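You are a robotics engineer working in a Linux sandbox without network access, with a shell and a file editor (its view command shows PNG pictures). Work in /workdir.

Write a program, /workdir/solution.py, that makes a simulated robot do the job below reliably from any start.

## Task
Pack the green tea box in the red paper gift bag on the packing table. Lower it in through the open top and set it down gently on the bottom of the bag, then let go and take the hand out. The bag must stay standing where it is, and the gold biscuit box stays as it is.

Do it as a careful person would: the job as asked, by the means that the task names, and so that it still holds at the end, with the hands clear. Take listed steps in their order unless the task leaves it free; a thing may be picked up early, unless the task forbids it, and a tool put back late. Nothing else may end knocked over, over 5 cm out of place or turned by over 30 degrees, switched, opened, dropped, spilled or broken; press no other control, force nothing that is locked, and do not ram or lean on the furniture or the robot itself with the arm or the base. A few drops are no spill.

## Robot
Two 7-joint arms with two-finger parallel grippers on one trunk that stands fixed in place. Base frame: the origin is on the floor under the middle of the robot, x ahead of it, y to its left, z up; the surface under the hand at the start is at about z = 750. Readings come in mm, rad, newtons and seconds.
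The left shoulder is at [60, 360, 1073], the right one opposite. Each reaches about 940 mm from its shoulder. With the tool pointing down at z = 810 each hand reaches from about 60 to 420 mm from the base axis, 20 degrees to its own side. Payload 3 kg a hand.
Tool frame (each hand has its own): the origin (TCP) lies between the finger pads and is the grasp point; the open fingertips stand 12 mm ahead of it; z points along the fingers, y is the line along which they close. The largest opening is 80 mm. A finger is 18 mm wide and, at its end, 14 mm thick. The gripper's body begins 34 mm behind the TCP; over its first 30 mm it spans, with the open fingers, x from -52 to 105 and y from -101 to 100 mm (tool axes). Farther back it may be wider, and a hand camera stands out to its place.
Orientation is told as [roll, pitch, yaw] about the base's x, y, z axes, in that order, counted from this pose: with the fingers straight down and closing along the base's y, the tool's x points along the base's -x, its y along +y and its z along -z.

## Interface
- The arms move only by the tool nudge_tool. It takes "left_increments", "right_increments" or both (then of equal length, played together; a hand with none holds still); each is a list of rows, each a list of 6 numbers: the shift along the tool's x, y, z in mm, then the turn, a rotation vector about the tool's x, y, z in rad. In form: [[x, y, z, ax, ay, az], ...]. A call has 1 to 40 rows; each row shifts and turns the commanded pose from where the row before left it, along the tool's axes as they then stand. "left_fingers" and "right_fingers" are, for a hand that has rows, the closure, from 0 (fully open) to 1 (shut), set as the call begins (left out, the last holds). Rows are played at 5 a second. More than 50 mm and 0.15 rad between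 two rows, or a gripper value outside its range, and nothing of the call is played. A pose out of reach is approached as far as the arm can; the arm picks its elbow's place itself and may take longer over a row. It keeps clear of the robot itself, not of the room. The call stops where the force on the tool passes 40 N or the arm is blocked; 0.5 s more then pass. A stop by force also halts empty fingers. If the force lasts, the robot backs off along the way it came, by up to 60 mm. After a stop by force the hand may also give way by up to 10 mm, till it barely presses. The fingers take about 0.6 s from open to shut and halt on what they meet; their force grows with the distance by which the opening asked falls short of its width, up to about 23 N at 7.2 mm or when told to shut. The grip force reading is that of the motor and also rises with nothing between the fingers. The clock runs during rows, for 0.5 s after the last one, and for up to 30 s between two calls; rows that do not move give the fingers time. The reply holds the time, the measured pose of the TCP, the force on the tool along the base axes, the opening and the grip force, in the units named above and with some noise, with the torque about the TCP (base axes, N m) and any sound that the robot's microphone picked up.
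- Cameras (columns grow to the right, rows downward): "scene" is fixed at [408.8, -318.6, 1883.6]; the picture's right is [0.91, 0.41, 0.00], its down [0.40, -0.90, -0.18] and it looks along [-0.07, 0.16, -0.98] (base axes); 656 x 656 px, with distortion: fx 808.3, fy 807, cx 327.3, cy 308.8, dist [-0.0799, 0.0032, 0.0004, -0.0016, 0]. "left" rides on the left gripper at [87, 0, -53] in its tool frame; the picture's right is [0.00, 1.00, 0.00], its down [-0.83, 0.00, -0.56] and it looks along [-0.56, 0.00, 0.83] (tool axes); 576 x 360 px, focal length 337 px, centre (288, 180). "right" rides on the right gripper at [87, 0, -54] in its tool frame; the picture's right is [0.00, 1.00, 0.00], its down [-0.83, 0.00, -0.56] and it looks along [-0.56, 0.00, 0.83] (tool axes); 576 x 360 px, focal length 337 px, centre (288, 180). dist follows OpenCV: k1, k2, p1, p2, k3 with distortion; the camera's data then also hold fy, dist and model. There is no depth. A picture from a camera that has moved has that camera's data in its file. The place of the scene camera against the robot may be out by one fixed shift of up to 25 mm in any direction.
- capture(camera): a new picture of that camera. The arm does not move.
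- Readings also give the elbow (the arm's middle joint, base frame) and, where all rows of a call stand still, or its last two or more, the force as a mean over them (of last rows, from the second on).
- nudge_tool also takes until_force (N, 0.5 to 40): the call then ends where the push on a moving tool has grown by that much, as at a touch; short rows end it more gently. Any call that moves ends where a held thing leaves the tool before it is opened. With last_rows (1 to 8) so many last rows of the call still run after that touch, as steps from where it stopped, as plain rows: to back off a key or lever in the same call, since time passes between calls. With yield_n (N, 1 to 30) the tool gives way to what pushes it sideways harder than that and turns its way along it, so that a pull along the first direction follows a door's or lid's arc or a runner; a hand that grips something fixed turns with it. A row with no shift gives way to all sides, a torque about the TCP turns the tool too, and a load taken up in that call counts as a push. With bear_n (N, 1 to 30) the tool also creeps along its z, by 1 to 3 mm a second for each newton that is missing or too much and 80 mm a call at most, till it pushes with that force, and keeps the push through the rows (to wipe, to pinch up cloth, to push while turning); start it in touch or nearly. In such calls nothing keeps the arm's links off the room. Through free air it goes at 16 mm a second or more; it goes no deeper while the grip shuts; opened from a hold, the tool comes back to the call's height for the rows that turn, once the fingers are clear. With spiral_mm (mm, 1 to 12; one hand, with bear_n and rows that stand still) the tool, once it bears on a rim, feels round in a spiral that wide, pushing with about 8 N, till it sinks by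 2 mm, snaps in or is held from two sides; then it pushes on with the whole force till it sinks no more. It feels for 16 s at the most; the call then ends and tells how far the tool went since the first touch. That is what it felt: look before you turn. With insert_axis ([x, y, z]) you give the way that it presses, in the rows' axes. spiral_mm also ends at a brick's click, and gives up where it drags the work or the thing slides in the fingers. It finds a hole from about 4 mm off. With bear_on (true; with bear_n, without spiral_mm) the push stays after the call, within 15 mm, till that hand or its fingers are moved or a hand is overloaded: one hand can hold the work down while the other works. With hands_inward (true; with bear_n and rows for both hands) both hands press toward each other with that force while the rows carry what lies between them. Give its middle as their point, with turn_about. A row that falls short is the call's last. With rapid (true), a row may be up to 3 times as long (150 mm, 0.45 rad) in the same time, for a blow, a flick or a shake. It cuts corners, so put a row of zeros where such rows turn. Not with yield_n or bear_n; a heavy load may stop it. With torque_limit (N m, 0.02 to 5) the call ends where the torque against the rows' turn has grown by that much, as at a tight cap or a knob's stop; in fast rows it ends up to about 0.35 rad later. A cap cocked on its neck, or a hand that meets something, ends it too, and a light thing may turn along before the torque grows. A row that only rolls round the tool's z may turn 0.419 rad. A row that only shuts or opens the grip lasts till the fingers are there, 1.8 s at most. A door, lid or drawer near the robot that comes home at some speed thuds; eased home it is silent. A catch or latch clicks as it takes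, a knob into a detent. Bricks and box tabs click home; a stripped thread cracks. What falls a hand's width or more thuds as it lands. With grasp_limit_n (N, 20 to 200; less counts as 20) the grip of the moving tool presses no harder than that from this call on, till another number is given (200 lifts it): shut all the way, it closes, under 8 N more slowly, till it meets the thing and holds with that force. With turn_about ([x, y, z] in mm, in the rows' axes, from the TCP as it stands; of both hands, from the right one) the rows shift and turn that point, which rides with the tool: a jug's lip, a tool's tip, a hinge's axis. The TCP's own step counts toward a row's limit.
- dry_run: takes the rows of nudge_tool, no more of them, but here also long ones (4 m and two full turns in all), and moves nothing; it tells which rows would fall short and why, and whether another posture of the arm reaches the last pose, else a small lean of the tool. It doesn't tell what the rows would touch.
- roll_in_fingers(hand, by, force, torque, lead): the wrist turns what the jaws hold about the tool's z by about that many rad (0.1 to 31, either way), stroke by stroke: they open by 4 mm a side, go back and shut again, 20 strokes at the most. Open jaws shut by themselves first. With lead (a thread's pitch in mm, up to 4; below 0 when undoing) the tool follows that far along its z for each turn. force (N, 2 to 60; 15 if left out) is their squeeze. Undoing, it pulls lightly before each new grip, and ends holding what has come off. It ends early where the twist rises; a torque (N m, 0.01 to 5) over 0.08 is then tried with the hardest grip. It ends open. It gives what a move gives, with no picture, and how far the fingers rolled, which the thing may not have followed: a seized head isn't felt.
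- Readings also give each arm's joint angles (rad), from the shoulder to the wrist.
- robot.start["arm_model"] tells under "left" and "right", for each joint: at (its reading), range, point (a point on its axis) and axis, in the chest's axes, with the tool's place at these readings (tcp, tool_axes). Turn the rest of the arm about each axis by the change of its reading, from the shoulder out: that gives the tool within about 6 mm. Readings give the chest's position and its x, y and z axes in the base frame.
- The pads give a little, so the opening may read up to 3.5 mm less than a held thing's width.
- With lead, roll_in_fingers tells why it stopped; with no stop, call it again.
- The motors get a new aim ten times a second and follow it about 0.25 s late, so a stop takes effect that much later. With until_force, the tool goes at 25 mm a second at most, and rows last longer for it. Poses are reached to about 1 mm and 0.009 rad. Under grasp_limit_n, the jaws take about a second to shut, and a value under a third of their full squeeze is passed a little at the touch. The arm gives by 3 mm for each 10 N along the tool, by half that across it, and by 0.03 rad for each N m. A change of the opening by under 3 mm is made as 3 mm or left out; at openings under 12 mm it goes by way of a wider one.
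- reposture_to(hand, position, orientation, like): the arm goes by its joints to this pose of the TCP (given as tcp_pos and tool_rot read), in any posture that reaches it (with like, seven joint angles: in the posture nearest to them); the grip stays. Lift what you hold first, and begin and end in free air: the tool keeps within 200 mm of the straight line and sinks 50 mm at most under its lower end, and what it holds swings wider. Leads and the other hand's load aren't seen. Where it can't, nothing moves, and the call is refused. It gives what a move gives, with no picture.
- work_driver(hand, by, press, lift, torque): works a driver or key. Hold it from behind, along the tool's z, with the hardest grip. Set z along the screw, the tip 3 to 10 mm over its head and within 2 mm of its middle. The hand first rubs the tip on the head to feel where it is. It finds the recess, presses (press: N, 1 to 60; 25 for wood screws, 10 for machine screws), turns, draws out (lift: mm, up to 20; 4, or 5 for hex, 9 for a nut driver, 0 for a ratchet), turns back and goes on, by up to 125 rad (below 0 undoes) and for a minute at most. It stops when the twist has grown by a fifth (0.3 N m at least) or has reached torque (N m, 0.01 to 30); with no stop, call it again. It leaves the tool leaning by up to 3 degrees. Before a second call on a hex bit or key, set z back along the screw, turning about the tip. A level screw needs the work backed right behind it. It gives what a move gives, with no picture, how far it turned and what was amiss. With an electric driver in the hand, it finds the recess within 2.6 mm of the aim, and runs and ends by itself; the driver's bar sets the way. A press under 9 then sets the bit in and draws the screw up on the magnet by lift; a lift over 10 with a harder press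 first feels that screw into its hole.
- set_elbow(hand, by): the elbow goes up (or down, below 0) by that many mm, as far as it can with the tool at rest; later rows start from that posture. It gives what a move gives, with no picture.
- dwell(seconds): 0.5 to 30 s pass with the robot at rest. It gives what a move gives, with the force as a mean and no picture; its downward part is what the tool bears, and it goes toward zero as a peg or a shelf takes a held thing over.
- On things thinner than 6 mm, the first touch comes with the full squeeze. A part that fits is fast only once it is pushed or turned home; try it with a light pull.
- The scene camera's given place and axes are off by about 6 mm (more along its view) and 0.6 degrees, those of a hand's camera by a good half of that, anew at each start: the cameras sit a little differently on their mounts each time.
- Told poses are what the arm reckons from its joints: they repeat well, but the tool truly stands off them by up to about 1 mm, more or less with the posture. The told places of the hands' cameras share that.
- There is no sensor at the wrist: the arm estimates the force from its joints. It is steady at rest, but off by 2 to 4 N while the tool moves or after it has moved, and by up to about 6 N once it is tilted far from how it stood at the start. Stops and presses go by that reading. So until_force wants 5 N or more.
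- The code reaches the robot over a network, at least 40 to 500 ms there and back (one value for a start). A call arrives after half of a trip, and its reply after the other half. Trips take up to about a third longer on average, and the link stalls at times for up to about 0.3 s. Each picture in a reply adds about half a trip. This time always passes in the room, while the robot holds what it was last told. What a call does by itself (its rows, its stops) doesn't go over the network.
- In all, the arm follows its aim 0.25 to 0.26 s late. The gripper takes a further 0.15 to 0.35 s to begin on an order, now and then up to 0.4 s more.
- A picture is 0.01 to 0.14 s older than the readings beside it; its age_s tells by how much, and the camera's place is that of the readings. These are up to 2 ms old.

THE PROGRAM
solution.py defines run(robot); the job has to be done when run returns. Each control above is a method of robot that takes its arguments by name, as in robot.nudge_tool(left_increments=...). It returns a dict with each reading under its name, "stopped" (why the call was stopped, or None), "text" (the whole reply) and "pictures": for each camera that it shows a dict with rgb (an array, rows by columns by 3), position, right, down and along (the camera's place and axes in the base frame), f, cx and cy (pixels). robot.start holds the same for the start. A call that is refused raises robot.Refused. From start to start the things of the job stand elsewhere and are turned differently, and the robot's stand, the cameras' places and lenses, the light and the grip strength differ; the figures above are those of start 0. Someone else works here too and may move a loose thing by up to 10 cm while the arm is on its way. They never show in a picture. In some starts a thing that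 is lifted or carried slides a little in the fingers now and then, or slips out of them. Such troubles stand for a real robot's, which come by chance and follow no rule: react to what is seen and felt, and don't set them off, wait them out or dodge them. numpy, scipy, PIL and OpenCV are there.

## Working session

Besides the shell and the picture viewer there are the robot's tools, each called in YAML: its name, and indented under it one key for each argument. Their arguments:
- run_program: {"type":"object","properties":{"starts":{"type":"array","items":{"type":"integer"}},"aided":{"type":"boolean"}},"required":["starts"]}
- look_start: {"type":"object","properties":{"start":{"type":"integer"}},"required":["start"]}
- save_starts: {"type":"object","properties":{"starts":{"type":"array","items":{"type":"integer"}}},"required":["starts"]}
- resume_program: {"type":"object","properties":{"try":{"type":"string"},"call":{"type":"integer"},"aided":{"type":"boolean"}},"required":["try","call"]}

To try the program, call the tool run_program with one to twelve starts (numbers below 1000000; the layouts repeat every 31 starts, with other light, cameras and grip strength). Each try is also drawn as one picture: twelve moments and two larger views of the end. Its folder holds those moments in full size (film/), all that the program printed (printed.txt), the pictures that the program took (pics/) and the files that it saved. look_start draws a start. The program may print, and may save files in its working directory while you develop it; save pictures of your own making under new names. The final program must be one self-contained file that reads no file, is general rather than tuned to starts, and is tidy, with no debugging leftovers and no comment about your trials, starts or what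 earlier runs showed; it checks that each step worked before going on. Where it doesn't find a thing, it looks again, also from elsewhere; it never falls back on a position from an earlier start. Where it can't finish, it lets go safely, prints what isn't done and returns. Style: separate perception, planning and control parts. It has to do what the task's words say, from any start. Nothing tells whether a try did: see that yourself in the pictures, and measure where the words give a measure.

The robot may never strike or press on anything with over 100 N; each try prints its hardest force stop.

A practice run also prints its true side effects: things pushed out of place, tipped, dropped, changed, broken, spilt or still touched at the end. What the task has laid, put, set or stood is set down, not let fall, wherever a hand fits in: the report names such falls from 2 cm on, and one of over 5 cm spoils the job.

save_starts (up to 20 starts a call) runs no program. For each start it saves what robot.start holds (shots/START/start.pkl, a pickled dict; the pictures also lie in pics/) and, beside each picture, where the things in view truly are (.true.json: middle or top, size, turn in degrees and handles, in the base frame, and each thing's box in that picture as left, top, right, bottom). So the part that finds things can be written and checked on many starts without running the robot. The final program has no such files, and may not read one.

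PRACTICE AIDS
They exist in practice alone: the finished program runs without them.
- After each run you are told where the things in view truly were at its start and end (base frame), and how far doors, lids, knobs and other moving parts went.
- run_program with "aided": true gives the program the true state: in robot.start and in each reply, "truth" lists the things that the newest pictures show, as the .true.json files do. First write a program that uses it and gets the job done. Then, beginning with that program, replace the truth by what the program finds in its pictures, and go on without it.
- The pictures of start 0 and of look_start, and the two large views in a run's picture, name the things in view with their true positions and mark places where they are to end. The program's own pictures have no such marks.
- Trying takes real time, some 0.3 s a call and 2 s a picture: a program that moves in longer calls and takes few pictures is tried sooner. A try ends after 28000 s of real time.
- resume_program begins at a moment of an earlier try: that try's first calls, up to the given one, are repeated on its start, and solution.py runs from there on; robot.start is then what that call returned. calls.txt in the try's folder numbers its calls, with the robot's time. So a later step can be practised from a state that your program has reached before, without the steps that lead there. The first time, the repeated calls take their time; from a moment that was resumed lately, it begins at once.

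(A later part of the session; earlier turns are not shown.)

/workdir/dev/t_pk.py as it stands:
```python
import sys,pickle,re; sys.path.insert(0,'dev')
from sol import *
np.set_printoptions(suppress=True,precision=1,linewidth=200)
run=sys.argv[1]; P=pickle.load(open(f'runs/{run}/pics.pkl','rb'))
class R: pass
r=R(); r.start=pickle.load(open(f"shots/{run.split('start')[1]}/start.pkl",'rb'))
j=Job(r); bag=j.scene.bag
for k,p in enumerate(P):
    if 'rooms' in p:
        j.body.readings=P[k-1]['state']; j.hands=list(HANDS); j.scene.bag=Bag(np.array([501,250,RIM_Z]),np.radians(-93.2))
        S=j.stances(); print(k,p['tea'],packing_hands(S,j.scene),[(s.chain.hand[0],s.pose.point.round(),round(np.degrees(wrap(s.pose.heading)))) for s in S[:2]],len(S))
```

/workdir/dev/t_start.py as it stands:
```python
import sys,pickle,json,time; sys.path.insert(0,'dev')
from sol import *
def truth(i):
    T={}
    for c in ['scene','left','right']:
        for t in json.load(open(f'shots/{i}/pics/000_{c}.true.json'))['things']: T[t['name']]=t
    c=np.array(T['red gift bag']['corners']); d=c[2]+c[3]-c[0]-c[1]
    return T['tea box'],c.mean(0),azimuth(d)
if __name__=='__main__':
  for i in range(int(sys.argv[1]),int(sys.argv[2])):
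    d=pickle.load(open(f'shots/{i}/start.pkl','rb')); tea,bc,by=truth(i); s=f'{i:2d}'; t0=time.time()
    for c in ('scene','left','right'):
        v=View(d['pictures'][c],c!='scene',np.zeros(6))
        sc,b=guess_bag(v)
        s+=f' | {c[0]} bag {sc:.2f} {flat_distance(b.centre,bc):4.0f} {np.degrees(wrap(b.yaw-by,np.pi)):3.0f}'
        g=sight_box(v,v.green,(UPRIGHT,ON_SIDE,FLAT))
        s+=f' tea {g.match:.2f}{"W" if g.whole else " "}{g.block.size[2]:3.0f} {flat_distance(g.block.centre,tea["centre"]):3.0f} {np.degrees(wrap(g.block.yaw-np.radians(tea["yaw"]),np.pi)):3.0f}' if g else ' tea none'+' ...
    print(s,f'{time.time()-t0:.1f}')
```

```bash
cd /workdir; cat dev/fake.py; ls runs | tail -30; cat runs/049_start152/printed.txt; cat runs/049_start152/log.txt | cut -c1-220 | head -150
```

```text
"""Kinematic stand-in for the robot: perception replaced by truth."""
import sys,pickle,json,time,os; sys.path.insert(0,'dev')
import sol
from sol import *
from t_start import truth
np.set_printoptions(suppress=True,linewidth=200,precision=0)
def layout(i):
    f=f'dev/lay_{i}.pkl'
    if not os.path.exists(f):
        d=pickle.load(open(f'shots/{i}/start.pkl','rb')); tea,bc,by=truth(i); S=[]
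        for c in ('scene','left','right'):
            v=View(d['pictures'][c],c!='scene',np.zeros(6)); S.append(sight_box(v,v.gold,(UPRIGHT,)))
        gold=best_box(S,0.4)
        known={2:(650,-203),3:(738,230),4:(730,-70),5:(559,230),6:(784,-70),7:(528,330),8:(547,-20),9:(650,-55),10:(650,400),11:(584,-120),12:(539,-70)}
        if i in known: gold=Block.resting(known[i],np.pi/2,UPRIGHT)
        if direction(by+np.pi/2)@bc<0: by+=np.pi
        d=dict(d,pictures={})
        pickle.dump((d,bc,by,tea['centre'],np.radians(tea['yaw']),gold.centre,gold.yaw),open(f,'wb'))
    d,bc,by,tc,ty,gc,gy=pickle.load(open(f,'rb'))
    return d,Scene(Bag(at_height(bc,RIM_Z),by),Block.resting(tc,ty,UPRIGHT),Block.resting(gc,gy,UPRIGHT))
for _i in range(40): layout(_i)
class World: pass
W=World()
class FakeView:
    def __init__(s,*a): s.green='g'; s.gold='o'
    def mounted(s,m): return s
class FakeClutter(Clutter):
    def __init__(s,views,tea):
        g=level_grid(s.CELL,TABLE_Z); p=g.reshape(-1,3); q=(p-W.origin)@W.axes; s.corner,s.rooms=g[0,0,:2],[]
        for lv in s.LEVELS[:-1]-TABLE_Z:
            bare=(q[:,0]>-300)&(q[:,0]<520)&(q[:,1]<790)&(q[:,1]>-490)&(np.linalg.norm(p-tea.centre,axis=1)<480)
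            for b in W.others:
                if b.size[2]+15>lv: bare&=b.distance(p+UP)>6
            bare&=(W.bag.block.distance(p+UP)>5)&(W.gold.distance(p+UP)>15)
            bare|=tea.distance(p)<20
            s.rooms.append(s.CELL*cv2.distanceTransform(bare.reshape(g.shape[:2]).astype(np.uint8),cv2.DIST_L2,5))
sol.View=FakeView; sol.Clutter=FakeClutter; sol.fit_mount=lambda *a:np.zeros(6)
sol.guess_bag=lambda v:(1.0,W.bag); sol.fit_rim=lambda *a:RimFit(W.bag,1,1000,200)
sol.sight_box=lambda v,c,s:Sighting(W.tea if c=='g' else W.gold,1.0,True)
sol.refit_box=lambda *a:Sighting(W.tea,1.0,True); sol.sight_held_box=lambda v,t,e:e
class Robot:
    class Refused(Exception): pass
    def __init__(s,d):
        s.start=dict(d,pictures={'scene':{1:1}}); s.r=dict(d); s.b=Body(s); s.held=None; s.rows=0; s.heldrows=0
    def capture(s,camera): return {'pictures':{camera:{1:1}}}
    def reposture_to(s,hand,like,position,orientation):
        OUT.append(f"rep{np.abs(np.array(like)-s.r[hand+'_joint angles']).max():.1f}"); s.r=dict(s.r,stopped=None); s.r[hand+'_joint angles']=like; return s.r
    def nudge_tool(s,**k):
        h='left' if 'left_increments' in k else 'right'; s.b.readings=s.r; T=s.b.tool(h); q=s.b.joints(h); ch=copy(s.b.chains[h]); ch.low=ch.low-0.1; ch.high=ch.high+0.1
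        r=dict(s.r,stopped=None)
        if h+'_fingers' in k:
            w=80*(1-k[h+'_fingers'])
            if w<1: w=44; s.held=(h,W.tea.seen_from(T))
            elif s.held and s.held[0]==h: W.tea=as_resting(s.held[1].carried_by(T)); s.held=None
            r[h+'_gripper_width']=w
        for row in k[h+'_increments']:
            N=Frame(T.point+T.axes@row[:3],T.axes@turn_matrix(row[3:])); q2=ch.track(q,N)
            if q2 is None or np.any((q2<ch.low)|(q2>ch.high)): print('   short'); break
            T,q=N,q2; s.rows+=1
            if s.held and s.held[0]==h:
                z=s.held[1].carried_by(T).corners[:,2].min()
                if z<TABLE_Z+1 and k.get('until_force'): r['stopped']='touch'; break
        if k.get('until_force')==TOUCH_FORCE and not s.held: r['stopped']='touch'
        r[h+'_tcp_pos']=T.point; r[h+'_tool_rot']=Rotation.from_matrix(T.axes@TOOL_AT_ZERO).as_euler('xyz'); r[h+'_joint angles']=q
        s.r=r; return r
def show(b): return f"{b.centre[:2]} y{np.degrees(wrap(b.yaw,np.pi)):.0f} h{b.size[2]:.0f}"
class J(Job):
    def choose_step(s):
        t=time.time(); st=super().choose_step(); t=time.time()-t
        if isinstance(st,(Tip,Drag)): OUT.append(f"{type(st).__name__} {st.stroke.hand[0]} g{gap_to(st.stroke.spheres,s.scene.bystanders):.0f} {t:.0f}s"+(f" ln{np.degrees(st.stroke.end.pose.lean):.0f} {show(st.after)}" if isinstance(st,Drag) else ''))
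        else:
            g=st.pick.grip; o=f"{type(st).__name__} {st.pick.approach.hand[0]} ln{np.degrees(g.lean):.0f} o{g.offset:.0f} w{g.opening:.0f} g{gap_to(st.pick.descent.spheres,s.scene.bystanders):.0f} {t:.0f}s"
            OUT.append(o)
        return st
    def tip(s,st): super().tip(st); W.tea=st.after
    def drag(s,st): super().drag(st); W.tea=st.after
    def travel(s,m,*then,pace=None):
        if m.start.load and pace: OUT.append(f"(up{max(x.load.carried_by(x.pose).corners[:,2].min() for x in m.stances)-750:.0f} d{flat_distance(m.start.pose.point,m.end.pose.point):.0f})")
        super().travel(m,*then,pace=pace)
OUT=[]; sol.MOST_SETBACKS_IN_A_ROW=int(os.environ.get("SB",2))
def run_case(i,seed=None,size=None):
    d,sc=layout(i%31); d=dict(layout(i)[0]); W.bag,W.tea,W.gold=sc.bag,sc.tea,sc.gold
    W.axes=yaw_matrix(np.round((sc.bag.yaw+np.pi/2)/(np.pi/4))*np.pi/4); W.origin=at_height(sc.bag.centre,TABLE_Z)-(50 if i%31 in (8,24) else 0)*W.axes[:,0]
    W.others=[Block.resting(W.origin+W.axes@[x,y,0],azimuth(W.axes[:,0])+a,sz) for x,y,a,sz in ((5,615,0,(45,45,78)),(-30,485,1.5,(140,16,16)),(30,730,0,(140,110,20)),(170,715,0,(80,130,2)))]
    if seed is not None:
        rng=np.random.default_rng(seed*100+i)
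        while True:
            base=sc.tea.centre+(size!=UPRIGHT)*max(rng.uniform(-0.7,0.9),0)*(sc.bag.point(0,-60,0)-sc.tea.centre)
            r=rng.uniform(20,100 if size==UPRIGHT else 160); t=Block.resting(base+r*direction(rng.uniform(0,7)),rng.uniform(0,7),size)
            if gap_to(edge_spheres(t),[W.bag.block,W.gold,*W.others])>0 and -300<((t.corners-W.origin)@W.axes)[:,0].min(): W.tea=t; break
    OUT.clear(); first=show(W.tea); sol.print=lambda *a:OUT.append(str(a[0])); t=time.time()
    J(Robot(d)).run()
    print(f"{i:2d} {first}:",' | '.join(OUT).replace('The tea box is packed in the bag.','OK'),f'{time.time()-t:.0f}s',flush=True)
if __name__=='__main__':
    a=sys.argv[1:]; ids=[int(x) for x in a[0].split(',')] if ',' in a[0] else range(*map(int,a[0].split('-')))
    for i in ids:
        run_case(i,*((int(a[1]),{'u':UPRIGHT,'s':ON_SIDE,'f':FLAT}[a[2]]) if len(a)>1 else ()))
045_start146
045_start147
045_start148
045_start149
045_start150
045_start151
045_start152
045_start153
045_start154
045_start155
045_start156
045_start157
047_start158
047_start159
047_start160
047_start161
047_start162
047_start163
047_start164
047_start165
047_start166
047_start167
047_start168
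047_start169
049_start131
049_start148
049_start152
049_start153
049_start167
049_start169
Pack h130 l ln22 o28 w70 gap25 room11 waryFalse views4 cpu0
Setback: the box slipped out of the fingers.
Move h130 l ln0 o0 w70 gap32 to [610. 660.] waryTrue views2 cpu3
Pack h130 l ln22 o28 w70 gap51 room119 waryFalse views7 cpu0
Setback: the box slipped out of the fingers.
Move h90 l ln-55 o45 w70 gap22 to [564.2 826.7] waryTrue views3 cpu1
Pack h130 l ln22 o28 w70 gap70 room170 waryTrue views7 cpu0
Setback: the box slipped out of the fingers.
Move h90 l ln35 o-45 w70 gap28 to [596.2 793.7] waryTrue views4 cpu1
Move h130 l ln0 o0 w70 gap59 to [610. 750.] waryTrue views8 cpu0
Pack h130 l ln22 o28 w70 gap102 room182 waryFalse views12 cpu1
Setback: the box slipped out of the fingers.
Move h90 l ln0 o0 w70 gap44 to [700. 600.] waryTrue views3 cpu24
Move h90 l ln0 o0 w70 gap58 to [700. 600.] waryTrue views7 cpu25
Move h90 l ln0 o0 w70 gap57 to [700. 600.] waryTrue views12 cpu25
Move h90 l ln0 o0 w70 gap59 to [700. 600.] waryTrue views16 cpu27
Move h90 l ln0 o0 w70 gap58 to [700. 600.] waryTrue views21 cpu23
Move h90 l ln-55 o45 w70 gap51 to [ 471.1 -163.1] waryTrue views25 cpu3
Setback: the box slipped out of the fingers.
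Drag l gap26 ln15 [736.5 692.3 772.5] y-59.8 to [580.  660.  772.5] y0.2
Drag l gap55 ln15 [591.  659.4 772.5] y-5.6 to [670.  630.  772.5] y24.4
Tip l gap27 ln0 [662.8 633.2 772.5] y20.7 to [634.6 708.  795. ] y20.7
Move h90 l ln35 o-45 w70 gap20 to [661.8 681.5] waryTrue views19 cpu1
Move h130 l ln0 o18 w70 gap66 to [ 506.3 -157.7] waryTrue views23 cpu5
Setback: the box slipped out of the fingers.
Drag l gap24 ln15 [805.2 596.1 772.5] y-33.1 to [670.  660.  772.5] y26.9
Drag l gap51 ln15 [694.7 658.7 772.5] y-0.4 to [580.  660.  772.5] y-0.4
Tip l gap20 ln0 [583.4 659.1 772.5] y-0.4 to [583.9 739.1 795. ] y-0.4
Move h90 l ln-55 o45 w70 gap15 to [596.  793.5] waryTrue views13 cpu2
Pack h130 l ln22 o28 w70 gap50 room173 waryTrue views17 cpu1
The tea box is packed in the bag.
    fit_mount: [-2.  -1.1 -1.4]
    fit_mount: [-2.3 -1.   6.7]
    sight_box: tea [539.  628.5 815. ] y-83.1 m0.81 True
    sight_box: None
    sight_box: tea [536.5 642.6 815. ] y-82.2 m0.87 True
    sight_box: gold [515.7 520.8 815. ] y-89.6 m0.92 True
    sight_box: gold [435.  277.1 815. ] y-88.4 m0.35 True
    sight_box: gold [511.4 531.4 815. ] y89.8 m0.83 True
  t5 l 14r [ 561.1  241.4 1269.4] hd178 ln-26 w80.1 F[-0.2, -1.5, -1.4] q[-0.01, 0.24, 0.26, 1.21, 0.04, 2.14, 0.23]  
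  pic0 left
    fit_rim: [ 500.8  249.5 1046. ] y86.7 m0.97 len975 ends265
    sight_box: tea [545.5 666.6 795. ] y87.3 m0.72 False
  t9 l 14r [ 589.2  651.  1193.1] hd-172 ln-26 w80.1 F[-0.6, -0.5, -0.6] q[-0.42, 0.54, -0.04, 0.95, -0.13, 2.08, -0.36]  
  pic1 left
    sight_box: tea [538.2 641.3 815. ] y-83.0 m0.97 True
    sight_box: gold [514.3 527.  815. ] y90.0 m0.89 True
Pack h130 l ln22 o28 w70 gap25 room11 waryFalse views4 cpu0
  t12 l 4r [ 589.2  651.  1193.2] hd-172 ln-26 w70.0 F[-0.3, -0.7, 0.0] q[-0.42, 0.54, -0.04, 0.95, -0.14, 2.08, -0.36]  
  t17 l 23r [538.7 644.1 950.8] hd97 ln22 w70.0 F[-1.8, -0.5, -0.5] q[-0.6, 0.28, -0.04, 2.01, 0.4, 1.08, -2.31]  
  pic3 left
    refit: [538.  640.7 815. ] y-82.8 m1.00
  t22 l 19r [541.4 613.2 869.5] hd97 ln22 w70.0 F[-1.3, 0.2, -0.9] q[-0.6, 0.38, 0.04, 2.1, 0.43, 0.88, -2.33]  
  pic4 left
    sight_held_box: d[-0.2  0.1 -0.5] swing-0.2
  t24 l 5r [541.4 613.2 869.6] hd97 ln22 w44.2 F[-1.1, 0.2, -1.0] q[-0.6, 0.38, 0.04, 2.1, 0.43, 0.88, -2.33]  
  t26 l 6r [538.  638.5 931.1] hd97 ln22 w34.2 F[-1.8, -0.9, -1.1] q[-0.63, 0.29, 0.01, 2.05, 0.39, 1.02, -2.31] stopped in row 6 (left hand): the held thing left the tool; the commanded pose is now the measured one 
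Setback: the box slipped out of the fingers.
  t28 l 4r [538.3 638.6 931.3] hd97 ln22 w55.9 F[-1.6, -0.6, -0.9] q[-0.63, 0.29, 0.01, 2.05, 0.39, 1.03, -2.31]  
  t29 l 5r [ 538.1  638.9 1102.8] hd97 ln22 w55.9 F[1.0, 0.1, -0.9] q[-0.63, 0.1, -0.01, 1.85, 0.33, 1.4, -2.18]  
  t34 l 20r [ 555.4  246.6 1270.4] hd177 ln-26 w55.9 F[-1.0, -0.8, -0.9] q[-0.24, 0.23, 0.52, 1.24, -0.01, 2.13, 0.24]  
  pic5 left
    fit_rim: [ 501.1  249.3 1046. ] y86.7 m0.96 len965 ends255
    sight_box: tea [546.8 654.9 795. ] y84.6 m0.69 False
  t38 l 14r [ 593.8  638.3 1193.5] hd180 ln-26 w55.9 F[-1.4, -1.2, -0.6] q[-0.6, 0.52, 0.3, 1.01, -0.31, 2.06, -0.39]  
  pic6 left
    sight_box: tea [542.3 630.6 815. ] y87.8 m0.97 True
    sight_box: gold [514.9 526.  815. ] y89.2 m0.86 True
Move h130 l ln0 o0 w70 gap32 to [610. 660.] waryTrue views2 cpu3
  t43 l 4r [ 593.9  638.1 1193.5] hd180 ln-26 w70.0 F[-1.4, -1.1, -0.7] q[-0.6, 0.51, 0.3, 1.01, -0.31, 2.06, -0.39]  
  t48 l 23r [543.  630.5 951.6] hd88 ln-0 w70.0 F[0.2, 0.1, 0.4] q[-0.87, 0.18, 0.36, 2.18, -0.09, 0.79, -2.06]  
  pic8 left
    refit: [541.6 629.3 815. ] y87.8 m1.00
  t53 l 18r [541.3 629.4 865.7] hd88 ln-0 w70.0 F[0.0, 0.6, 0.2] q[-0.83, 0.35, 0.31, 2.22, -0.19, 0.6, -1.99]  
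  pic9 left
    sight_held_box: d[0.3 0.1 0.6] swing-0.2
  t55 l 5r [541.4 629.4 865.7] hd88 ln-0 w44.2 F[0.5, 1.0, 0.0] q[-0.83, 0.35, 0.31, 2.22, -0.19, 0.6, -1.99]  
  t59 l 15r [609.5 660.5 881.5] hd88 ln-0 w44.2 F[-1.3, 0.3, -1.5] q[-0.78, 0.5, 0.3, 1.92, -0.21, 0.75, -1.98]  
  pic10 left
    sight_held_box: d[-0.7 -0.1  1. ] swing0.2
  t63 l 14r [610.1 660.6 865.7] hd88 ln-0 w44.2 F[-1.0, 0.1, -0.3] q[-0.77, 0.53, 0.29, 1.92, -0.22, 0.72, -1.97] stopped in row 14 (left hand): the force on the tool changed by as much as was asked; the commanded pose n
  t64 l 4r [610.1 660.6 865.8] hd88 ln-0 w56.3 F[-0.9, -0.2, -0.3] q[-0.77, 0.53, 0.29, 1.92, -0.22, 0.72, -1.97]  
  t66 l 4r [609.5 661.2 950.3] hd88 ln-0 w56.3 F[-0.9, -1.1, -2.5] q[-0.8, 0.38, 0.32, 1.9, -0.15, 0.89, -2.01]  
  t68 l 5r [ 609.7  660.9 1101.6] hd88 ln-0 w56.3 F[-0.7, 0.2, -0.9] q[-0.8, 0.23, 0.33, 1.7, -0.08, 1.22, -2.06]  
  t72 l 20r [ 556.7  246.1 1271.1] hd177 ln-26 w56.3 F[0.2, -1.6, -1.3] q[-0.33, 0.26, 0.65, 1.23, -0.04, 2.14, 0.27]  
  pic11 left
    fit_rim: [ 501.   249.5 1046. ] y86.7 m0.96 len965 ends255
    sight_box: tea [624.  698.6 795. ] y80.4 m0.82 False
  t76 l 14r [ 606.9  605.3 1192.9] hd88 ln-26 w56.3 F[-0.7, -0.2, -0.9] q[-0.7, 0.02, 0.4, 1.81, -0.46, 1.2, -1.76]  
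  pic12 left
    sight_box: tea [609.3 662.8 815. ] y88.1 m0.95 True
    sight_box: gold [514.1 529.3 815. ] y-89.3 m0.98 False
  t79 l 8r [ 514.1  471.3 1193.5] hd89 ln-26 w56.3 F[-0.3, -0.8, -0.9] q[-0.64, -0.39, 0.48, 2.18, -0.27, 1.24, -1.69]  
  pic13 left
    sight_box: gold [512.  529.9 815. ] y89.2 m0.89 True
Pack h130 l ln22 o28 w70 gap51 room119 waryFalse views7 cpu0
  t81 l 4r [ 514.1  471.4 1193.4] hd89 ln-26 w70.2 F[-1.1, -0.5, -0.7] q[-0.64, -0.39, 0.49, 2.17, -0.28, 1.24, -1.68]  
  t89 l 35r [610.9 658.8 951.6] hd-92 ln22 w70.2 F[-1.1, -0.2, 0.1] q[-0.79, 0.34, 0.36, 2.01, -0.7, 0.74, 1.59]  
  pic15 left
    refit: [610.7 663.9 815. ] y87.7 m1.00
  t94 l 19r [610.7 692.7 870. ] hd-92 ln22 w70.2 F[-0.7, -0.2, -0.5] q[-0.78, 0.52, 0.3, 1.95, -0.85, 0.65, 1.67]  
  pic16 left
    sight_held_box: d[-1.2 -0.   0.1] swing-0.1
  t96 l 5r [610.9 692.7 870.3] hd-92 ln22 w44.2 F[-0.6, -0.5, -0.3] q[-0.78, 0.52, 0.3, 1.95, -0.85, 0.65, 1.67]  
  t98 l 6r [611.  690.5 930.9] hd-92 ln22 w44.2 F[-0.7, 0.7, -2.3] q[-0.81, 0.41, 0.34, 1.96, -0.73, 0.73, 1.57]  
  t101 l 12r [ 610.   690.4 1210.9] hd-92 ln22 w44.2 F[-1.2, 0.0, -4.2] q[-0.83, 0.15, 0.41, 1.6, -0.42, 1.26, 1.22]  
    entry side 1 tw5 ease0 rim-1.4 q[0.02, 0.19, 0.33, 2.38, 0.1, 0.94, -2.84]
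    plan_giving_way: [ 241.7  -96.6 1326. ]
  t102 r 9r [ 297.9  -15.  1345.3] hd180 ln0 w80.1 F[1.3, 1.8, 0.7] q[0.84, -0.35, 0.09, 1.73, 0.03, 1.76, 0.94] stopped in row 4 (left hand): the held thing left the tool; the commanded pose is now the measured one TEXT
Setback: the box slipped out of the fingers.
  t104 l 4r [ 610.   690.4 1211.1] hd-92 ln22 w56.4 F[-0.6, -0.6, -0.6] q[-0.83, 0.14, 0.41, 1.61, -0.42, 1.25, 1.22]  
  t113 l 40r [ 458.5  283.8 1266.4] hd16 ln-22 w56.4 F[0.8, -0.3, -1.5] q[-0.07, -0.71, 0.24, 2.31, 0.0, 1.16, -2.72]  
  t114 l 4r [ 446.2  252.5 1270.4] hd-3 ln-26 w56.4 F[-0.8, 1.4, -0.5] q[0.06, -0.76, 0.18, 2.38, 0.06, 1.08, -3.0]  
  pic17 left
    fit_rim: [ 500.6  251.3 1046. ] y86.7 m0.96 len965 ends255
    sight_box: None
  t119 l 20r [ 609.7  636.1 1192.8] hd90 ln-25 w56.4 F[-0.1, 0.4, -1.2] q[-0.59, 0.06, 0.25, 1.75, -0.46, 1.21, -1.77]  
  pic18 left
    sight_box: tea [610.4 823.2 795. ] y88.4 m0.98 False
  t122 l 8r [ 609.2  768.9 1154.2] hd88 ln-26 w56.4 F[-1.2, -1.3, -1.1] q[-0.68, 0.24, 0.15, 1.63, -0.48, 1.06, -1.96]  
  pic19 left
    sight_box: tea [610.5 821.2 795. ] y88.6 m0.96 True
    sight_box: None
Move h90 l ln-55 o45 w70 gap22 to [564.2 826.7] waryTrue views3 cpu1
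  t125 l 4r [ 609.3  768.7 1154.3] hd88 ln-26 w70.6 F[-1.1, -1.5, -1.1] q[-0.68, 0.24, 0.15, 1.63, -0.48, 1.06, -1.96]  
  t129 l 14r [607.6 705.7 868.1] hd89 ln-55 w70.6 F[-1.6, -1.0, 0.1] q[-0.5, 0.55, 0.1, 1.97, -1.53, 0.87, -0.79]  
  pic21 left
    refit: [611.3 823.4 795. ] y88.3 m1.00
  t133 l 18r [609.8 778.7 817.7] hd88 ln-55 w70.6 F[-2.4, -1.2, -0.7] q[-0.58, 0.74, 0.06, 1.79, -1.62, 0.8, -0.79]  
  pic22 left
    sight_held_box: d[-1.3  0.3  1.1] swing0.3
  t136 l 5r [609.8 778.9 817.5] hd88 ln-55 w44.2 F[-2.2, -0.3, -0.9] q[-0.58, 0.74, 0.06, 1.79, -1.62, 0.8, -0.8]  
  t143 l 33r [564.3 826.4 874.7] hd134 ln35 w44.2 F[-0.7, 0.5, -3.0] q[-1.44, 0.86, 0.71, 1.6, 0.12, 0.92, -1.79]  
  pic23 left
    sight_held_box: d[-2.1  0.8  1.1] swing-0.9
  t146 l 14r [563.9 825.7 857.9] hd134 ln35 w44.2 F[-1.5, 0.2, -0.3] q[-1.43, 0.89, 0.7, 1.6, 0.11, 0.9, -1.8] stopped in row 14 (left hand): the force on the tool changed by as much as was asked; the commanded pose now 
  t148 l 4r [563.9 825.6 857.9] hd134 ln35 w56.3 F[-1.5, 0.3, -0.2] q[-1.43, 0.89, 0.7, 1.6, 0.11, 0.9, -1.8]  
  t150 l 4r [529.9 861.8 927. ] hd134 ln35 w56.3 F[-0.5, 0.6, -0.8] q[-1.51, 0.8, 0.72, 1.55, 0.14, 1.06, -1.82]  
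  t152 l 6r [ 529.6  861.1 1108.1] hd134 ln35 w56.3 F[-1.0, 1.1, -1.7] q[-1.52, 0.61, 0.76, 1.35, 0.2, 1.38, -1.7]  
  t156 l 20r [ 553.   247.9 1270.1] hd177 ln-26 w56.3 F[-1.1, -0.4, -0.8] q[-1.98, -0.53, 1.72, 1.22, 0.45, 2.24, -0.2]  
  pic24 left
    fit_rim: [ 501.   249.5 1046. ] y86.7 m0.96 len965 ends255
    sight_box: None
  t162 l 21r [ 622.   768.2 1192. ] hd134 ln-25 w56.3 F[-0.9, 0.1, -0.7] q[-0.95, 0.75, 0.93, 0.88, -1.0, 1.91, -1.18]  
  pic25 left
    sight_box: tea [580.4 809.2 815. ] y-46.1 m0.96 True
    sight_box: gold [511.4 527.3 815. ] y87.0 m0.93 False
Pack h130 l ln22 o28 w70 gap70 room170 waryTrue views7 cpu0
  t164 l 4r [ 622.6  767.6 1192.5] hd134 ln-25 w70.2 F[-0.9, 0.7, -0.4] q[-0.95, 0.75, 0.93, 0.88, -1.0, 1.92, -1.18]  
  t168 l 17r [577.9 812.3 949.2] hd134 ln22 w70.2 F[-1.9, 0.7, -1.5] q[-1.68, 1.02, 1.2, 1.59, -0.61, 1.1, -1.26]  
  pic27 left
    refit: [581.6 809.  815. ] y-46.2 m1.00
  t173 l 18r [601.  788.7 871.3] hd134 ln22 w70.2 F[-0.3, 0.9, -0.9] q[-1.6, 1.11, 1.1, 1.61, -0.68, 0.96, -1.21]  
  pic28 left
    sight_held_box: d[-0.4  0.1 -0.4] swing-0.2
  t175 l 5r [601.  788.6 871.3] hd134 ln22 w44.2 F[-0.6, 0.9, -1.1] q[-1.59, 1.11, 1.1, 1.61, -0.68, 0.96, -1.21]  
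  t177 l 5r [600.1 788.8 931.5] hd134 ln22 w44.2 F[-1.0, 0.4, -3.7] q[-1.62, 1.03, 1.16, 1.6, -0.61, 1.05, -1.22]  
  t178 l 12r [ 599.4  788.5 1069.3] hd134 ln22 w34.2 F[-1.6, -0.4, -0.6] q[-1.66, 0.9, 1.31, 1.48, -0.52, 1.26, -1.2] stopped in row 6 (left hand): the held thing left the tool; the commanded pose is now the measured one
Setback: the box slipped out of the fingers.
  t180 l 4r [ 599.3  788.7 1069. ] hd134 ln22 w55.8 F[-0.4, -0.3, -1.9] q[-1.66, 0.9, 1.31, 1.48, -0.52, 1.27, -1.2]  
  t185 l 20r [ 556.1  245.9 1268.5] hd177 ln-26 w55.8 F[-1.6, -0.4, 0.8] q[-2.06, -0.43, 1.92, 1.22, 0.35, 2.2, -0.1]  
  pic29 left
    fit_rim: [ 501.2  249.5 1046. ] y86.7 m0.96 len965 ends255
    sight_box: tea [701.3 726.6 772.5] y-43.0 m0.95 False
  t191 l 20r [ 598.8  733.7 1191.6] hd90 ln-25 w55.8 F[0.1, 0.2, -0.3] q[-2.62, -0.34, 1.95, 1.66, -0.05, 1.09, -2.17]  
  pic30 left
    sight_box: tea [680.4 706.3 795. ] y-45.2 m0.91 True
  t194 l 14r [ 642.   667.  1153.6] hd45 ln-26 w55.8 F[0.0, 0.7, -0.3] q[-2.52, -0.18, 2.0, 1.9, 0.05, 0.74, -2.86]  
  pic31 left
    sight_box: tea [680.8 706.6 795. ] y-45.1 m0.96 True
    sight_box: gold [ 549.8 1019.1  815. ] y20.0 m0.50 False
  t197 l 8r [ 511.   475.5 1193.7] hd89 ln-26 w55.8 F[-0.5, 0.5, -2.3] q[-2.29, 0.5, 2.4, 2.14, -0.78, 1.5, -1.3]  
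  pic32 left
    sight_box: gold [512.1 529.2 815. ] y89.4 m0.90 True
Move h90 l ln35 o-45 w70 gap28 to [596.2 793.7] waryTrue views4 cpu1
  t200 l 4r [ 510.9  475.3 1193.7] hd89 ln-26 w69.7 F[-0.7, -0.1, -1.6] q[-2.3, 0.5, 2.4, 2.14, -0.78, 1.5, -1.3]  
  t204 l 19r [613.3 772.1 886.7] hd135 ln35 w69.7 F[-0.4, 0.2, -0.4] q[-1.55, 1.0, 0.98, 1.66, -0.22, 0.84, -1.48]  
  pic34 left
    refit: [684.5 704.2 795. ] y-44.9 m1.00
  t209 l 18r [652.9 736.9 818. ] hd135 ln35 w69.7 F[-1.3, 0.1, 0.0] q[-1.42, 1.12, 0.92, 1.61, -0.29, 0.71, -1.43]  
  pic35 left
```

```bash
cd /workdir; grep -n "^Move\|^Pack\|^Drag\|^Tip\|Setback\|reposture" runs/049_start152/log.txt | cut -c1-200; sed -n '225,300p' runs/049_start152/log.txt | cut -c1-200; python3 dev/t_pk.py 049_start152
```

```text
17:Pack h130 l ln22 o28 w70 gap25 room11 waryFalse views4 cpu0
27:Setback: the box slipped out of the fingers.
38:Move h130 l ln0 o0 w70 gap32 to [610. 660.] waryTrue views2 cpu3
65:Pack h130 l ln22 o28 w70 gap51 room119 waryFalse views7 cpu0
79:Setback: the box slipped out of the fingers.
93:Move h90 l ln-55 o45 w70 gap22 to [564.2 826.7] waryTrue views3 cpu1
117:Pack h130 l ln22 o28 w70 gap70 room170 waryTrue views7 cpu0
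128:Setback: the box slipped out of the fingers.
144:Move h90 l ln35 o-45 w70 gap28 to [596.2 793.7] waryTrue views4 cpu1
169:Move h130 l ln0 o0 w70 gap59 to [610. 750.] waryTrue views8 cpu0
193:Pack h130 l ln22 o28 w70 gap102 room182 waryFalse views12 cpu1
206:Setback: the box slipped out of the fingers.
219:Move h90 l ln0 o0 w70 gap44 to [700. 600.] waryTrue views3 cpu24
243:Move h90 l ln0 o0 w70 gap58 to [700. 600.] waryTrue views7 cpu25
270:Move h90 l ln0 o0 w70 gap57 to [700. 600.] waryTrue views12 cpu25
294:Move h90 l ln0 o0 w70 gap59 to [700. 600.] waryTrue views16 cpu27
321:Move h90 l ln0 o0 w70 gap58 to [700. 600.] waryTrue views21 cpu23
345:Move h90 l ln-55 o45 w70 gap51 to [ 471.1 -163.1] waryTrue views25 cpu3
357:Setback: the box slipped out of the fingers.
380:Drag l gap26 ln15 [736.5 692.3 772.5] y-59.8 to [580.  660.  772.5] y0.2
404:Drag l gap55 ln15 [591.  659.4 772.5] y-5.6 to [670.  630.  772.5] y24.4
425:Tip l gap27 ln0 [662.8 633.2 772.5] y20.7 to [634.6 708.  795. ] y20.7
445:Move h90 l ln35 o-45 w70 gap20 to [661.8 681.5] waryTrue views19 cpu1
470:Move h130 l ln0 o18 w70 gap66 to [ 506.3 -157.7] waryTrue views23 cpu5
482:Setback: the box slipped out of the fingers.
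495:Drag l gap24 ln15 [805.2 596.1 772.5] y-33.1 to [670.  660.  772.5] y26.9
497:  reposture left [-1.16, 1.0, 1.68, 1.38, -1.46, 1.66, -1.82] -> [-0.48, 0.31, 0.3, 1.46, -0.48, 1.11, -2.12] asked [-0.48, 0.31, 0.31, 1.46, -0.48, 1.12, -2.13] t915.0
515:Drag l gap51 ln15 [694.7 658.7 772.5] y-0.4 to [580.  660.  772.5] y-0.4
533:Tip l gap20 ln0 [583.4 659.1 772.5] y-0.4 to [583.9 739.1 795. ] y-0.4
555:Move h90 l ln-55 o45 w70 gap15 to [596.  793.5] waryTrue views13 cpu2
557:  reposture left [-1.02, -0.54, 0.78, 2.21, -0.06, 1.18, -1.87] -> [0.11, -0.35, -0.16, 2.18, -0.52, 1.31, -1.5] asked [0.11, -0.36, -0.16, 2.18, -0.52, 1.32, -1.51] t1036.7
583:Pack h130 l ln22 o28 w70 gap50 room173 waryTrue views17 cpu1
  pic53 left
    sight_held_box: d[0.7 0.1 0.8] swing0.1
  t340 l 5r [680.6 582.5 825.5] hd124 ln-0 w44.2 F[-0.7, -0.6, 0.5] q[-1.21, 1.08, 1.06, 1.7, -1.09, 1.06, -0.74]  
  t342 l 9r [699.8 600.2 841.8] hd124 ln0 w44.2 F[-1.8, -0.6, -1.9] q[-1.18, 1.11, 1.08, 1.59, -1.06, 1.12, -0.8]  
  pic54 left
    sight_held_box: d[-0.5  0.3 -0.3] swing-0.3
  t346 l 14r [699.9 599.4 825.3] hd124 ln-0 w44.2 F[-0.6, 0.2, -0.1] q[-1.16, 1.12, 1.05, 1.58, -1.07, 1.1, -0.79] stopped in row 14 (left hand): the force on the tool changed by as much as was asked;
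  t348 l 4r [699.9 599.5 825.3] hd124 ln0 w56.3 F[-0.3, 0.3, 0.5] q[-1.16, 1.13, 1.05, 1.59, -1.07, 1.09, -0.79]  
  t349 l 4r [700.4 599.8 910.7] hd124 ln0 w56.3 F[-0.7, 0.8, -1.4] q[-1.21, 1.02, 1.15, 1.59, -0.98, 1.2, -0.82]  
  t351 l 6r [ 700.8  599.9 1101.6] hd124 ln0 w56.3 F[-1.3, 0.4, 0.4] q[-1.21, 0.83, 1.31, 1.37, -0.79, 1.51, -0.93]  
  t355 l 14r [ 555.7  247.3 1269.9] hd177 ln-26 w56.3 F[-1.6, -1.3, 0.3] q[-0.72, 0.45, 1.26, 1.22, -0.24, 2.17, 0.45]  
  pic55 left
    fit_rim: [ 501.1  249.5 1046. ] y86.7 m0.97 len975 ends265
    sight_box: tea [674.7 580.9 815. ] y-54.3 m0.85 False
  t359 l 14r [ 731.5  555.1 1154.3] hd124 ln-26 w56.3 F[-1.3, -1.0, -0.3] q[-0.58, 0.87, 1.0, 0.81, -1.08, 1.99, -1.0]  
  pic56 left
    sight_box: tea [698.8 600.7 795. ] y-55.6 m0.95 True
    sight_box: gold [513.7 529.2 815. ] y89.4 m0.95 True
Move h90 l ln0 o0 w70 gap58 to [700. 600.] waryTrue views7 cpu25
  t386 l 4r [ 731.5  555.  1154.3] hd124 ln-26 w70.2 F[-1.3, -0.9, -0.4] q[-0.58, 0.87, 1.0, 0.81, -1.08, 1.98, -1.0]  
  t389 l 12r [699.3 600.2 911.2] hd124 ln0 w70.2 F[-0.5, 0.8, -0.9] q[-1.23, 1.04, 1.18, 1.59, -1.01, 1.23, -0.81]  
  pic58 left
    refit: [700.3 599.6 795. ] y-55.6 m1.00
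  t394 l 18r [700.1 600.4 825.9] hd124 ln0 w70.2 F[-2.2, -0.6, -0.1] q[-1.17, 1.14, 1.07, 1.58, -1.1, 1.11, -0.78]  
  pic59 left
    sight_held_box: d[0.7 0.4 1. ] swing0.0
  t396 l 5r [700.2 600.2 826.1] hd124 ln0 w44.2 F[-2.0, -0.8, -0.4] q[-1.17, 1.14, 1.07, 1.58, -1.1, 1.11, -0.78]  
  t401 l 21r [700.8 599.8 842.2] hd169 ln0 w44.2 F[-1.7, -0.5, -1.9] q[-1.14, 1.05, 1.01, 1.59, -0.99, 1.08, -0.04]  
  pic60 left
    sight_held_box: d[-0.9  0.5  0.8] swing0.1
  t405 l 14r [700.3 600.2 826. ] hd169 ln0 w44.2 F[-0.8, 0.3, -1.0] q[-1.14, 1.09, 1.0, 1.59, -1.02, 1.06, -0.03] stopped in row 14 (left hand): the force on the tool changed by as much as was asked; 
  t406 l 4r [700.3 600.2 826. ] hd169 ln0 w56.3 F[-0.4, -0.1, -0.3] q[-1.13, 1.07, 0.98, 1.59, -1.0, 1.05, -0.03]  
  t408 l 4r [700.1 600.2 910.4] hd169 ln0 w56.3 F[-0.2, 0.9, -1.4] q[-1.18, 0.96, 1.09, 1.6, -0.91, 1.16, -0.07]  
  t410 l 6r [ 700.4  599.1 1102.1] hd169 ln0 w56.3 F[-0.8, 0.0, -0.8] q[-1.18, 0.78, 1.25, 1.38, -0.73, 1.49, -0.17]  
  t413 l 14r [ 557.8  245.4 1269.6] hd177 ln-26 w56.3 F[-1.2, -1.2, -0.3] q[-0.73, 0.51, 1.34, 1.21, -0.29, 2.18, 0.5]  
  pic61 left
    fit_rim: [ 501.1  249.5 1046. ] y86.7 m0.97 len975 ends265
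    sight_box: tea [701.3 596.9 795. ] y-10.6 m0.93 False
  t418 l 20r [ 691.1  547.9 1153.2] hd79 ln-26 w56.3 F[-1.2, -0.5, -0.7] q[-1.26, 0.8, 1.57, 1.59, -1.24, 1.62, -1.45]  
  pic62 left
    sight_box: tea [698.3 600.5 795. ] y-10.8 m0.96 True
    sight_box: gold [513.4 530.1 815. ] y89.9 m0.99 False
  t421 l 8r [ 513.5  473.6 1193.3] hd90 ln-26 w56.3 F[0.1, -1.6, -0.8] q[-1.83, 0.8, 2.17, 2.09, -1.04, 1.79, -1.11]  
  pic63 left
    sight_box: gold [512.6 529.7 815. ] y-89.9 m0.88 True
Move h90 l ln0 o0 w70 gap57 to [700. 600.] waryTrue views12 cpu25
  t448 l 4r [ 513.1  473.3 1193.2] hd90 ln-26 w70.2 F[-0.3, -0.5, -1.5] q[-1.83, 0.8, 2.17, 2.09, -1.03, 1.79, -1.11]  
  t452 l 18r [698.5 599.1 911. ] hd169 ln0 w70.2 F[-0.5, -1.7, 0.0] q[-1.21, 1.0, 1.14, 1.6, -0.96, 1.2, -0.05]  
  pic65 left
    refit: [701.  600.1 795. ] y-11.0 m1.00
  t456 l 18r [701.3 600.1 826. ] hd169 ln0 w70.2 F[0.3, -0.2, -0.1] q[-1.15, 1.11, 1.03, 1.58, -1.05, 1.08, -0.02]  
  pic66 left
    sight_held_box: d[0.5 0.5 0.9] swing0.1
  t459 l 5r [701.3 600.3 825.6] hd169 ln-0 w44.2 F[-1.1, 0.0, 0.1] q[-1.14, 1.11, 1.03, 1.58, -1.05, 1.09, -0.02]  
  t464 l 21r [700.1 599.9 848.7] hd124 ln0 w43.9 F[-0.7, -0.5, 9.7] q[-1.2, 1.14, 1.13, 1.58, -1.09, 1.17, -0.79]  
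  pic67 left
    sight_held_box: d[ 0.3  0.1 24.5] swing0.4
  t465 l 2r [700.3 600.1 848.6] hd124 ln0 w43.9 F[-0.1, -0.2, 0.7] q[-1.2, 1.14, 1.12, 1.58, -1.09, 1.16, -0.79] stopped in row 2 (left hand): the force on the tool changed by as much as was asked; th
  t467 l 4r [699.3 599.6 847.6] hd124 ln0 w55.9 F[-0.1, -0.3, 0.5] q[-1.2, 1.13, 1.12, 1.59, -1.1, 1.15, -0.78]  
  t468 l 4r [699.2 600.7 933.2] hd124 ln0 w55.9 F[-1.2, -0.8, -2.5] q[-1.24, 1.03, 1.22, 1.58, -1.0, 1.26, -0.82]  
  t470 l 5r [ 699.5  601.6 1102.4] hd124 ln0 w55.9 F[-1.4, -0.7, -1.3] q[-1.22, 0.87, 1.37, 1.37, -0.85, 1.54, -0.91]  
  t473 l 14r [ 556.1  246.5 1270.3] hd177 ln-26 w55.9 F[-0.7, -1.9, 0.0] q[-0.73, 0.47, 1.31, 1.22, -0.26, 2.17, 0.47]  
  pic68 left
    fit_rim: [ 501.2  249.6 1046. ] y86.7 m0.97 len975 ends265
    sight_box: tea [674.4 581.5 815. ] y-53.8 m0.85 False
  t478 l 14r [ 729.8  555.9 1153. ] hd125 ln-26 w55.9 F[-1.2, -2.4, -0.1] q[-0.6, 0.87, 1.02, 0.83, -1.09, 1.99, -0.98]  
  pic69 left
    sight_box: tea [699.  600.8 795. ] y-55.2 m0.95 True
    sight_box: gold [513.6 529.2 815. ] y89.1 m0.95 True
Move h90 l ln0 o0 w70 gap59 to [700. 600.] waryTrue views16 cpu27
  t507 l 4r [ 730.   555.6 1152.7] hd124 ln-26 w69.9 F[-1.0, -1.2, -0.2] q[-0.61, 0.87, 1.03, 0.84, -1.09, 1.98, -0.99]  
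  t510 l 12r [698.1 599.9 910.9] hd125 ln-0 w69.9 F[-0.6, -1.5, -0.4] q[-1.24, 1.07, 1.21, 1.59, -1.04, 1.25, -0.78]  
  pic71 left
    refit: [699.9 600.8 795. ] y-55.0 m1.00
  t514 l 18r [700.9 601.  826.3] hd125 ln0 w69.9 F[-1.2, -1.0, -0.2] q[-1.18, 1.17, 1.1, 1.57, -1.13, 1.14, -0.77]  
  pic72 left
2 [538.2 641.3 815. ] ['left', 'right'] [('l', array([ 589.,  651., 1193.]), -172), ('r', array([ 334.,   38., 1359.]), 180)] 8
7 [542.3 630.6 815. ] ['left', 'right'] [('l', array([ 594.,  638., 1194.]), 180), ('r', array([ 334.,   37., 1359.]), 180)] 8
14 [609.3 662.8 815. ] ['left', 'right'] [('l', array([ 514.,  471., 1194.]), 89), ('r', array([ 334.,   37., 1359.]), 180)] 8
20 [610.5 821.2 795. ] ['left', 'right'] [('l', array([ 609.,  769., 1154.]), 88), ('r', array([ 298.,  -15., 1345.]), 180)] 8
26 [580.4 809.2 815. ] ['left', 'right'] [('l', array([ 622.,  768., 1192.]), 134), ('r', array([ 298.,  -15., 1345.]), 180)] 8
33 [680.8 706.6 795. ] ['left', 'right'] [('l', array([ 511.,  476., 1194.]), 89), ('r', array([ 298.,  -15., 1345.]), 180)] 8
39 [558.2 831.5 815. ] ['left', 'right'] [('l', array([ 618.,  772., 1194.]), 135), ('r', array([ 298.,  -15., 1345.]), 180)] 8
45 [608.3 751.4 815. ] ['left', 'right'] [('l', array([ 651.,  711., 1194.]), 135), ('r', array([ 298.,  -15., 1345.]), 180)] 8
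51 [679.7 583.  795. ] ['left', 'right'] [('l', array([ 710.,  539., 1153.]), 124), ('r', array([ 298.,  -15., 1345.]), 180)] 8
57 [698.8 600.7 795. ] ['left', 'right'] [('l', array([ 732.,  555., 1154.]), 124), ('r', array([ 298.,  -15., 1345.]), 180)] 8
64 [698.3 600.5 795. ] ['left', 'right'] [('l', array([ 514.,  474., 1193.]), 90), ('r', array([ 298.,  -15., 1345.]), 180)] 8
70 [699.  600.8 795. ] ['left', 'right'] [('l', array([ 730.,  556., 1153.]), 125), ('r', array([ 298.,  -15., 1345.]), 180)] 8
77 [697.6 599.9 795. ] ['left', 'right'] [('l', array([ 513.,  475., 1194.]), 89), ('r', array([ 298.,  -15., 1345.]), 180)] 8
83 [698.8 601.3 795. ] ['right'] [('l', array([ 732.,  556., 1154.]), 125), ('r', array([ 298.,  -15., 1345.]), 180)] 8
105 [633.  711.4 795. ] ['left', 'right'] [('l', array([ 514.,  476., 1194.]), 90), ('r', array([ 351., -493., 1325.]), 100)] 8
111 [673.8 649.  815. ] ['right'] [('l', array([ 655.,  699., 1194.]), -69), ('r', array([ 446.,  252., 1270.]), -3)] 5
127 [584.6 740.8 795. ] ['left', 'right'] [('l', array([ 511.,  473., 1192.]), 88), ('r', array([ 231.,  -90., 1325.]), -3)] 8
133 [581. 811. 815.] ['left', 'right'] [('l', array([ 538.,  853., 1192.]), -46), ('r', array([ 231.,  -90., 1325.]), -3)] 5
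```

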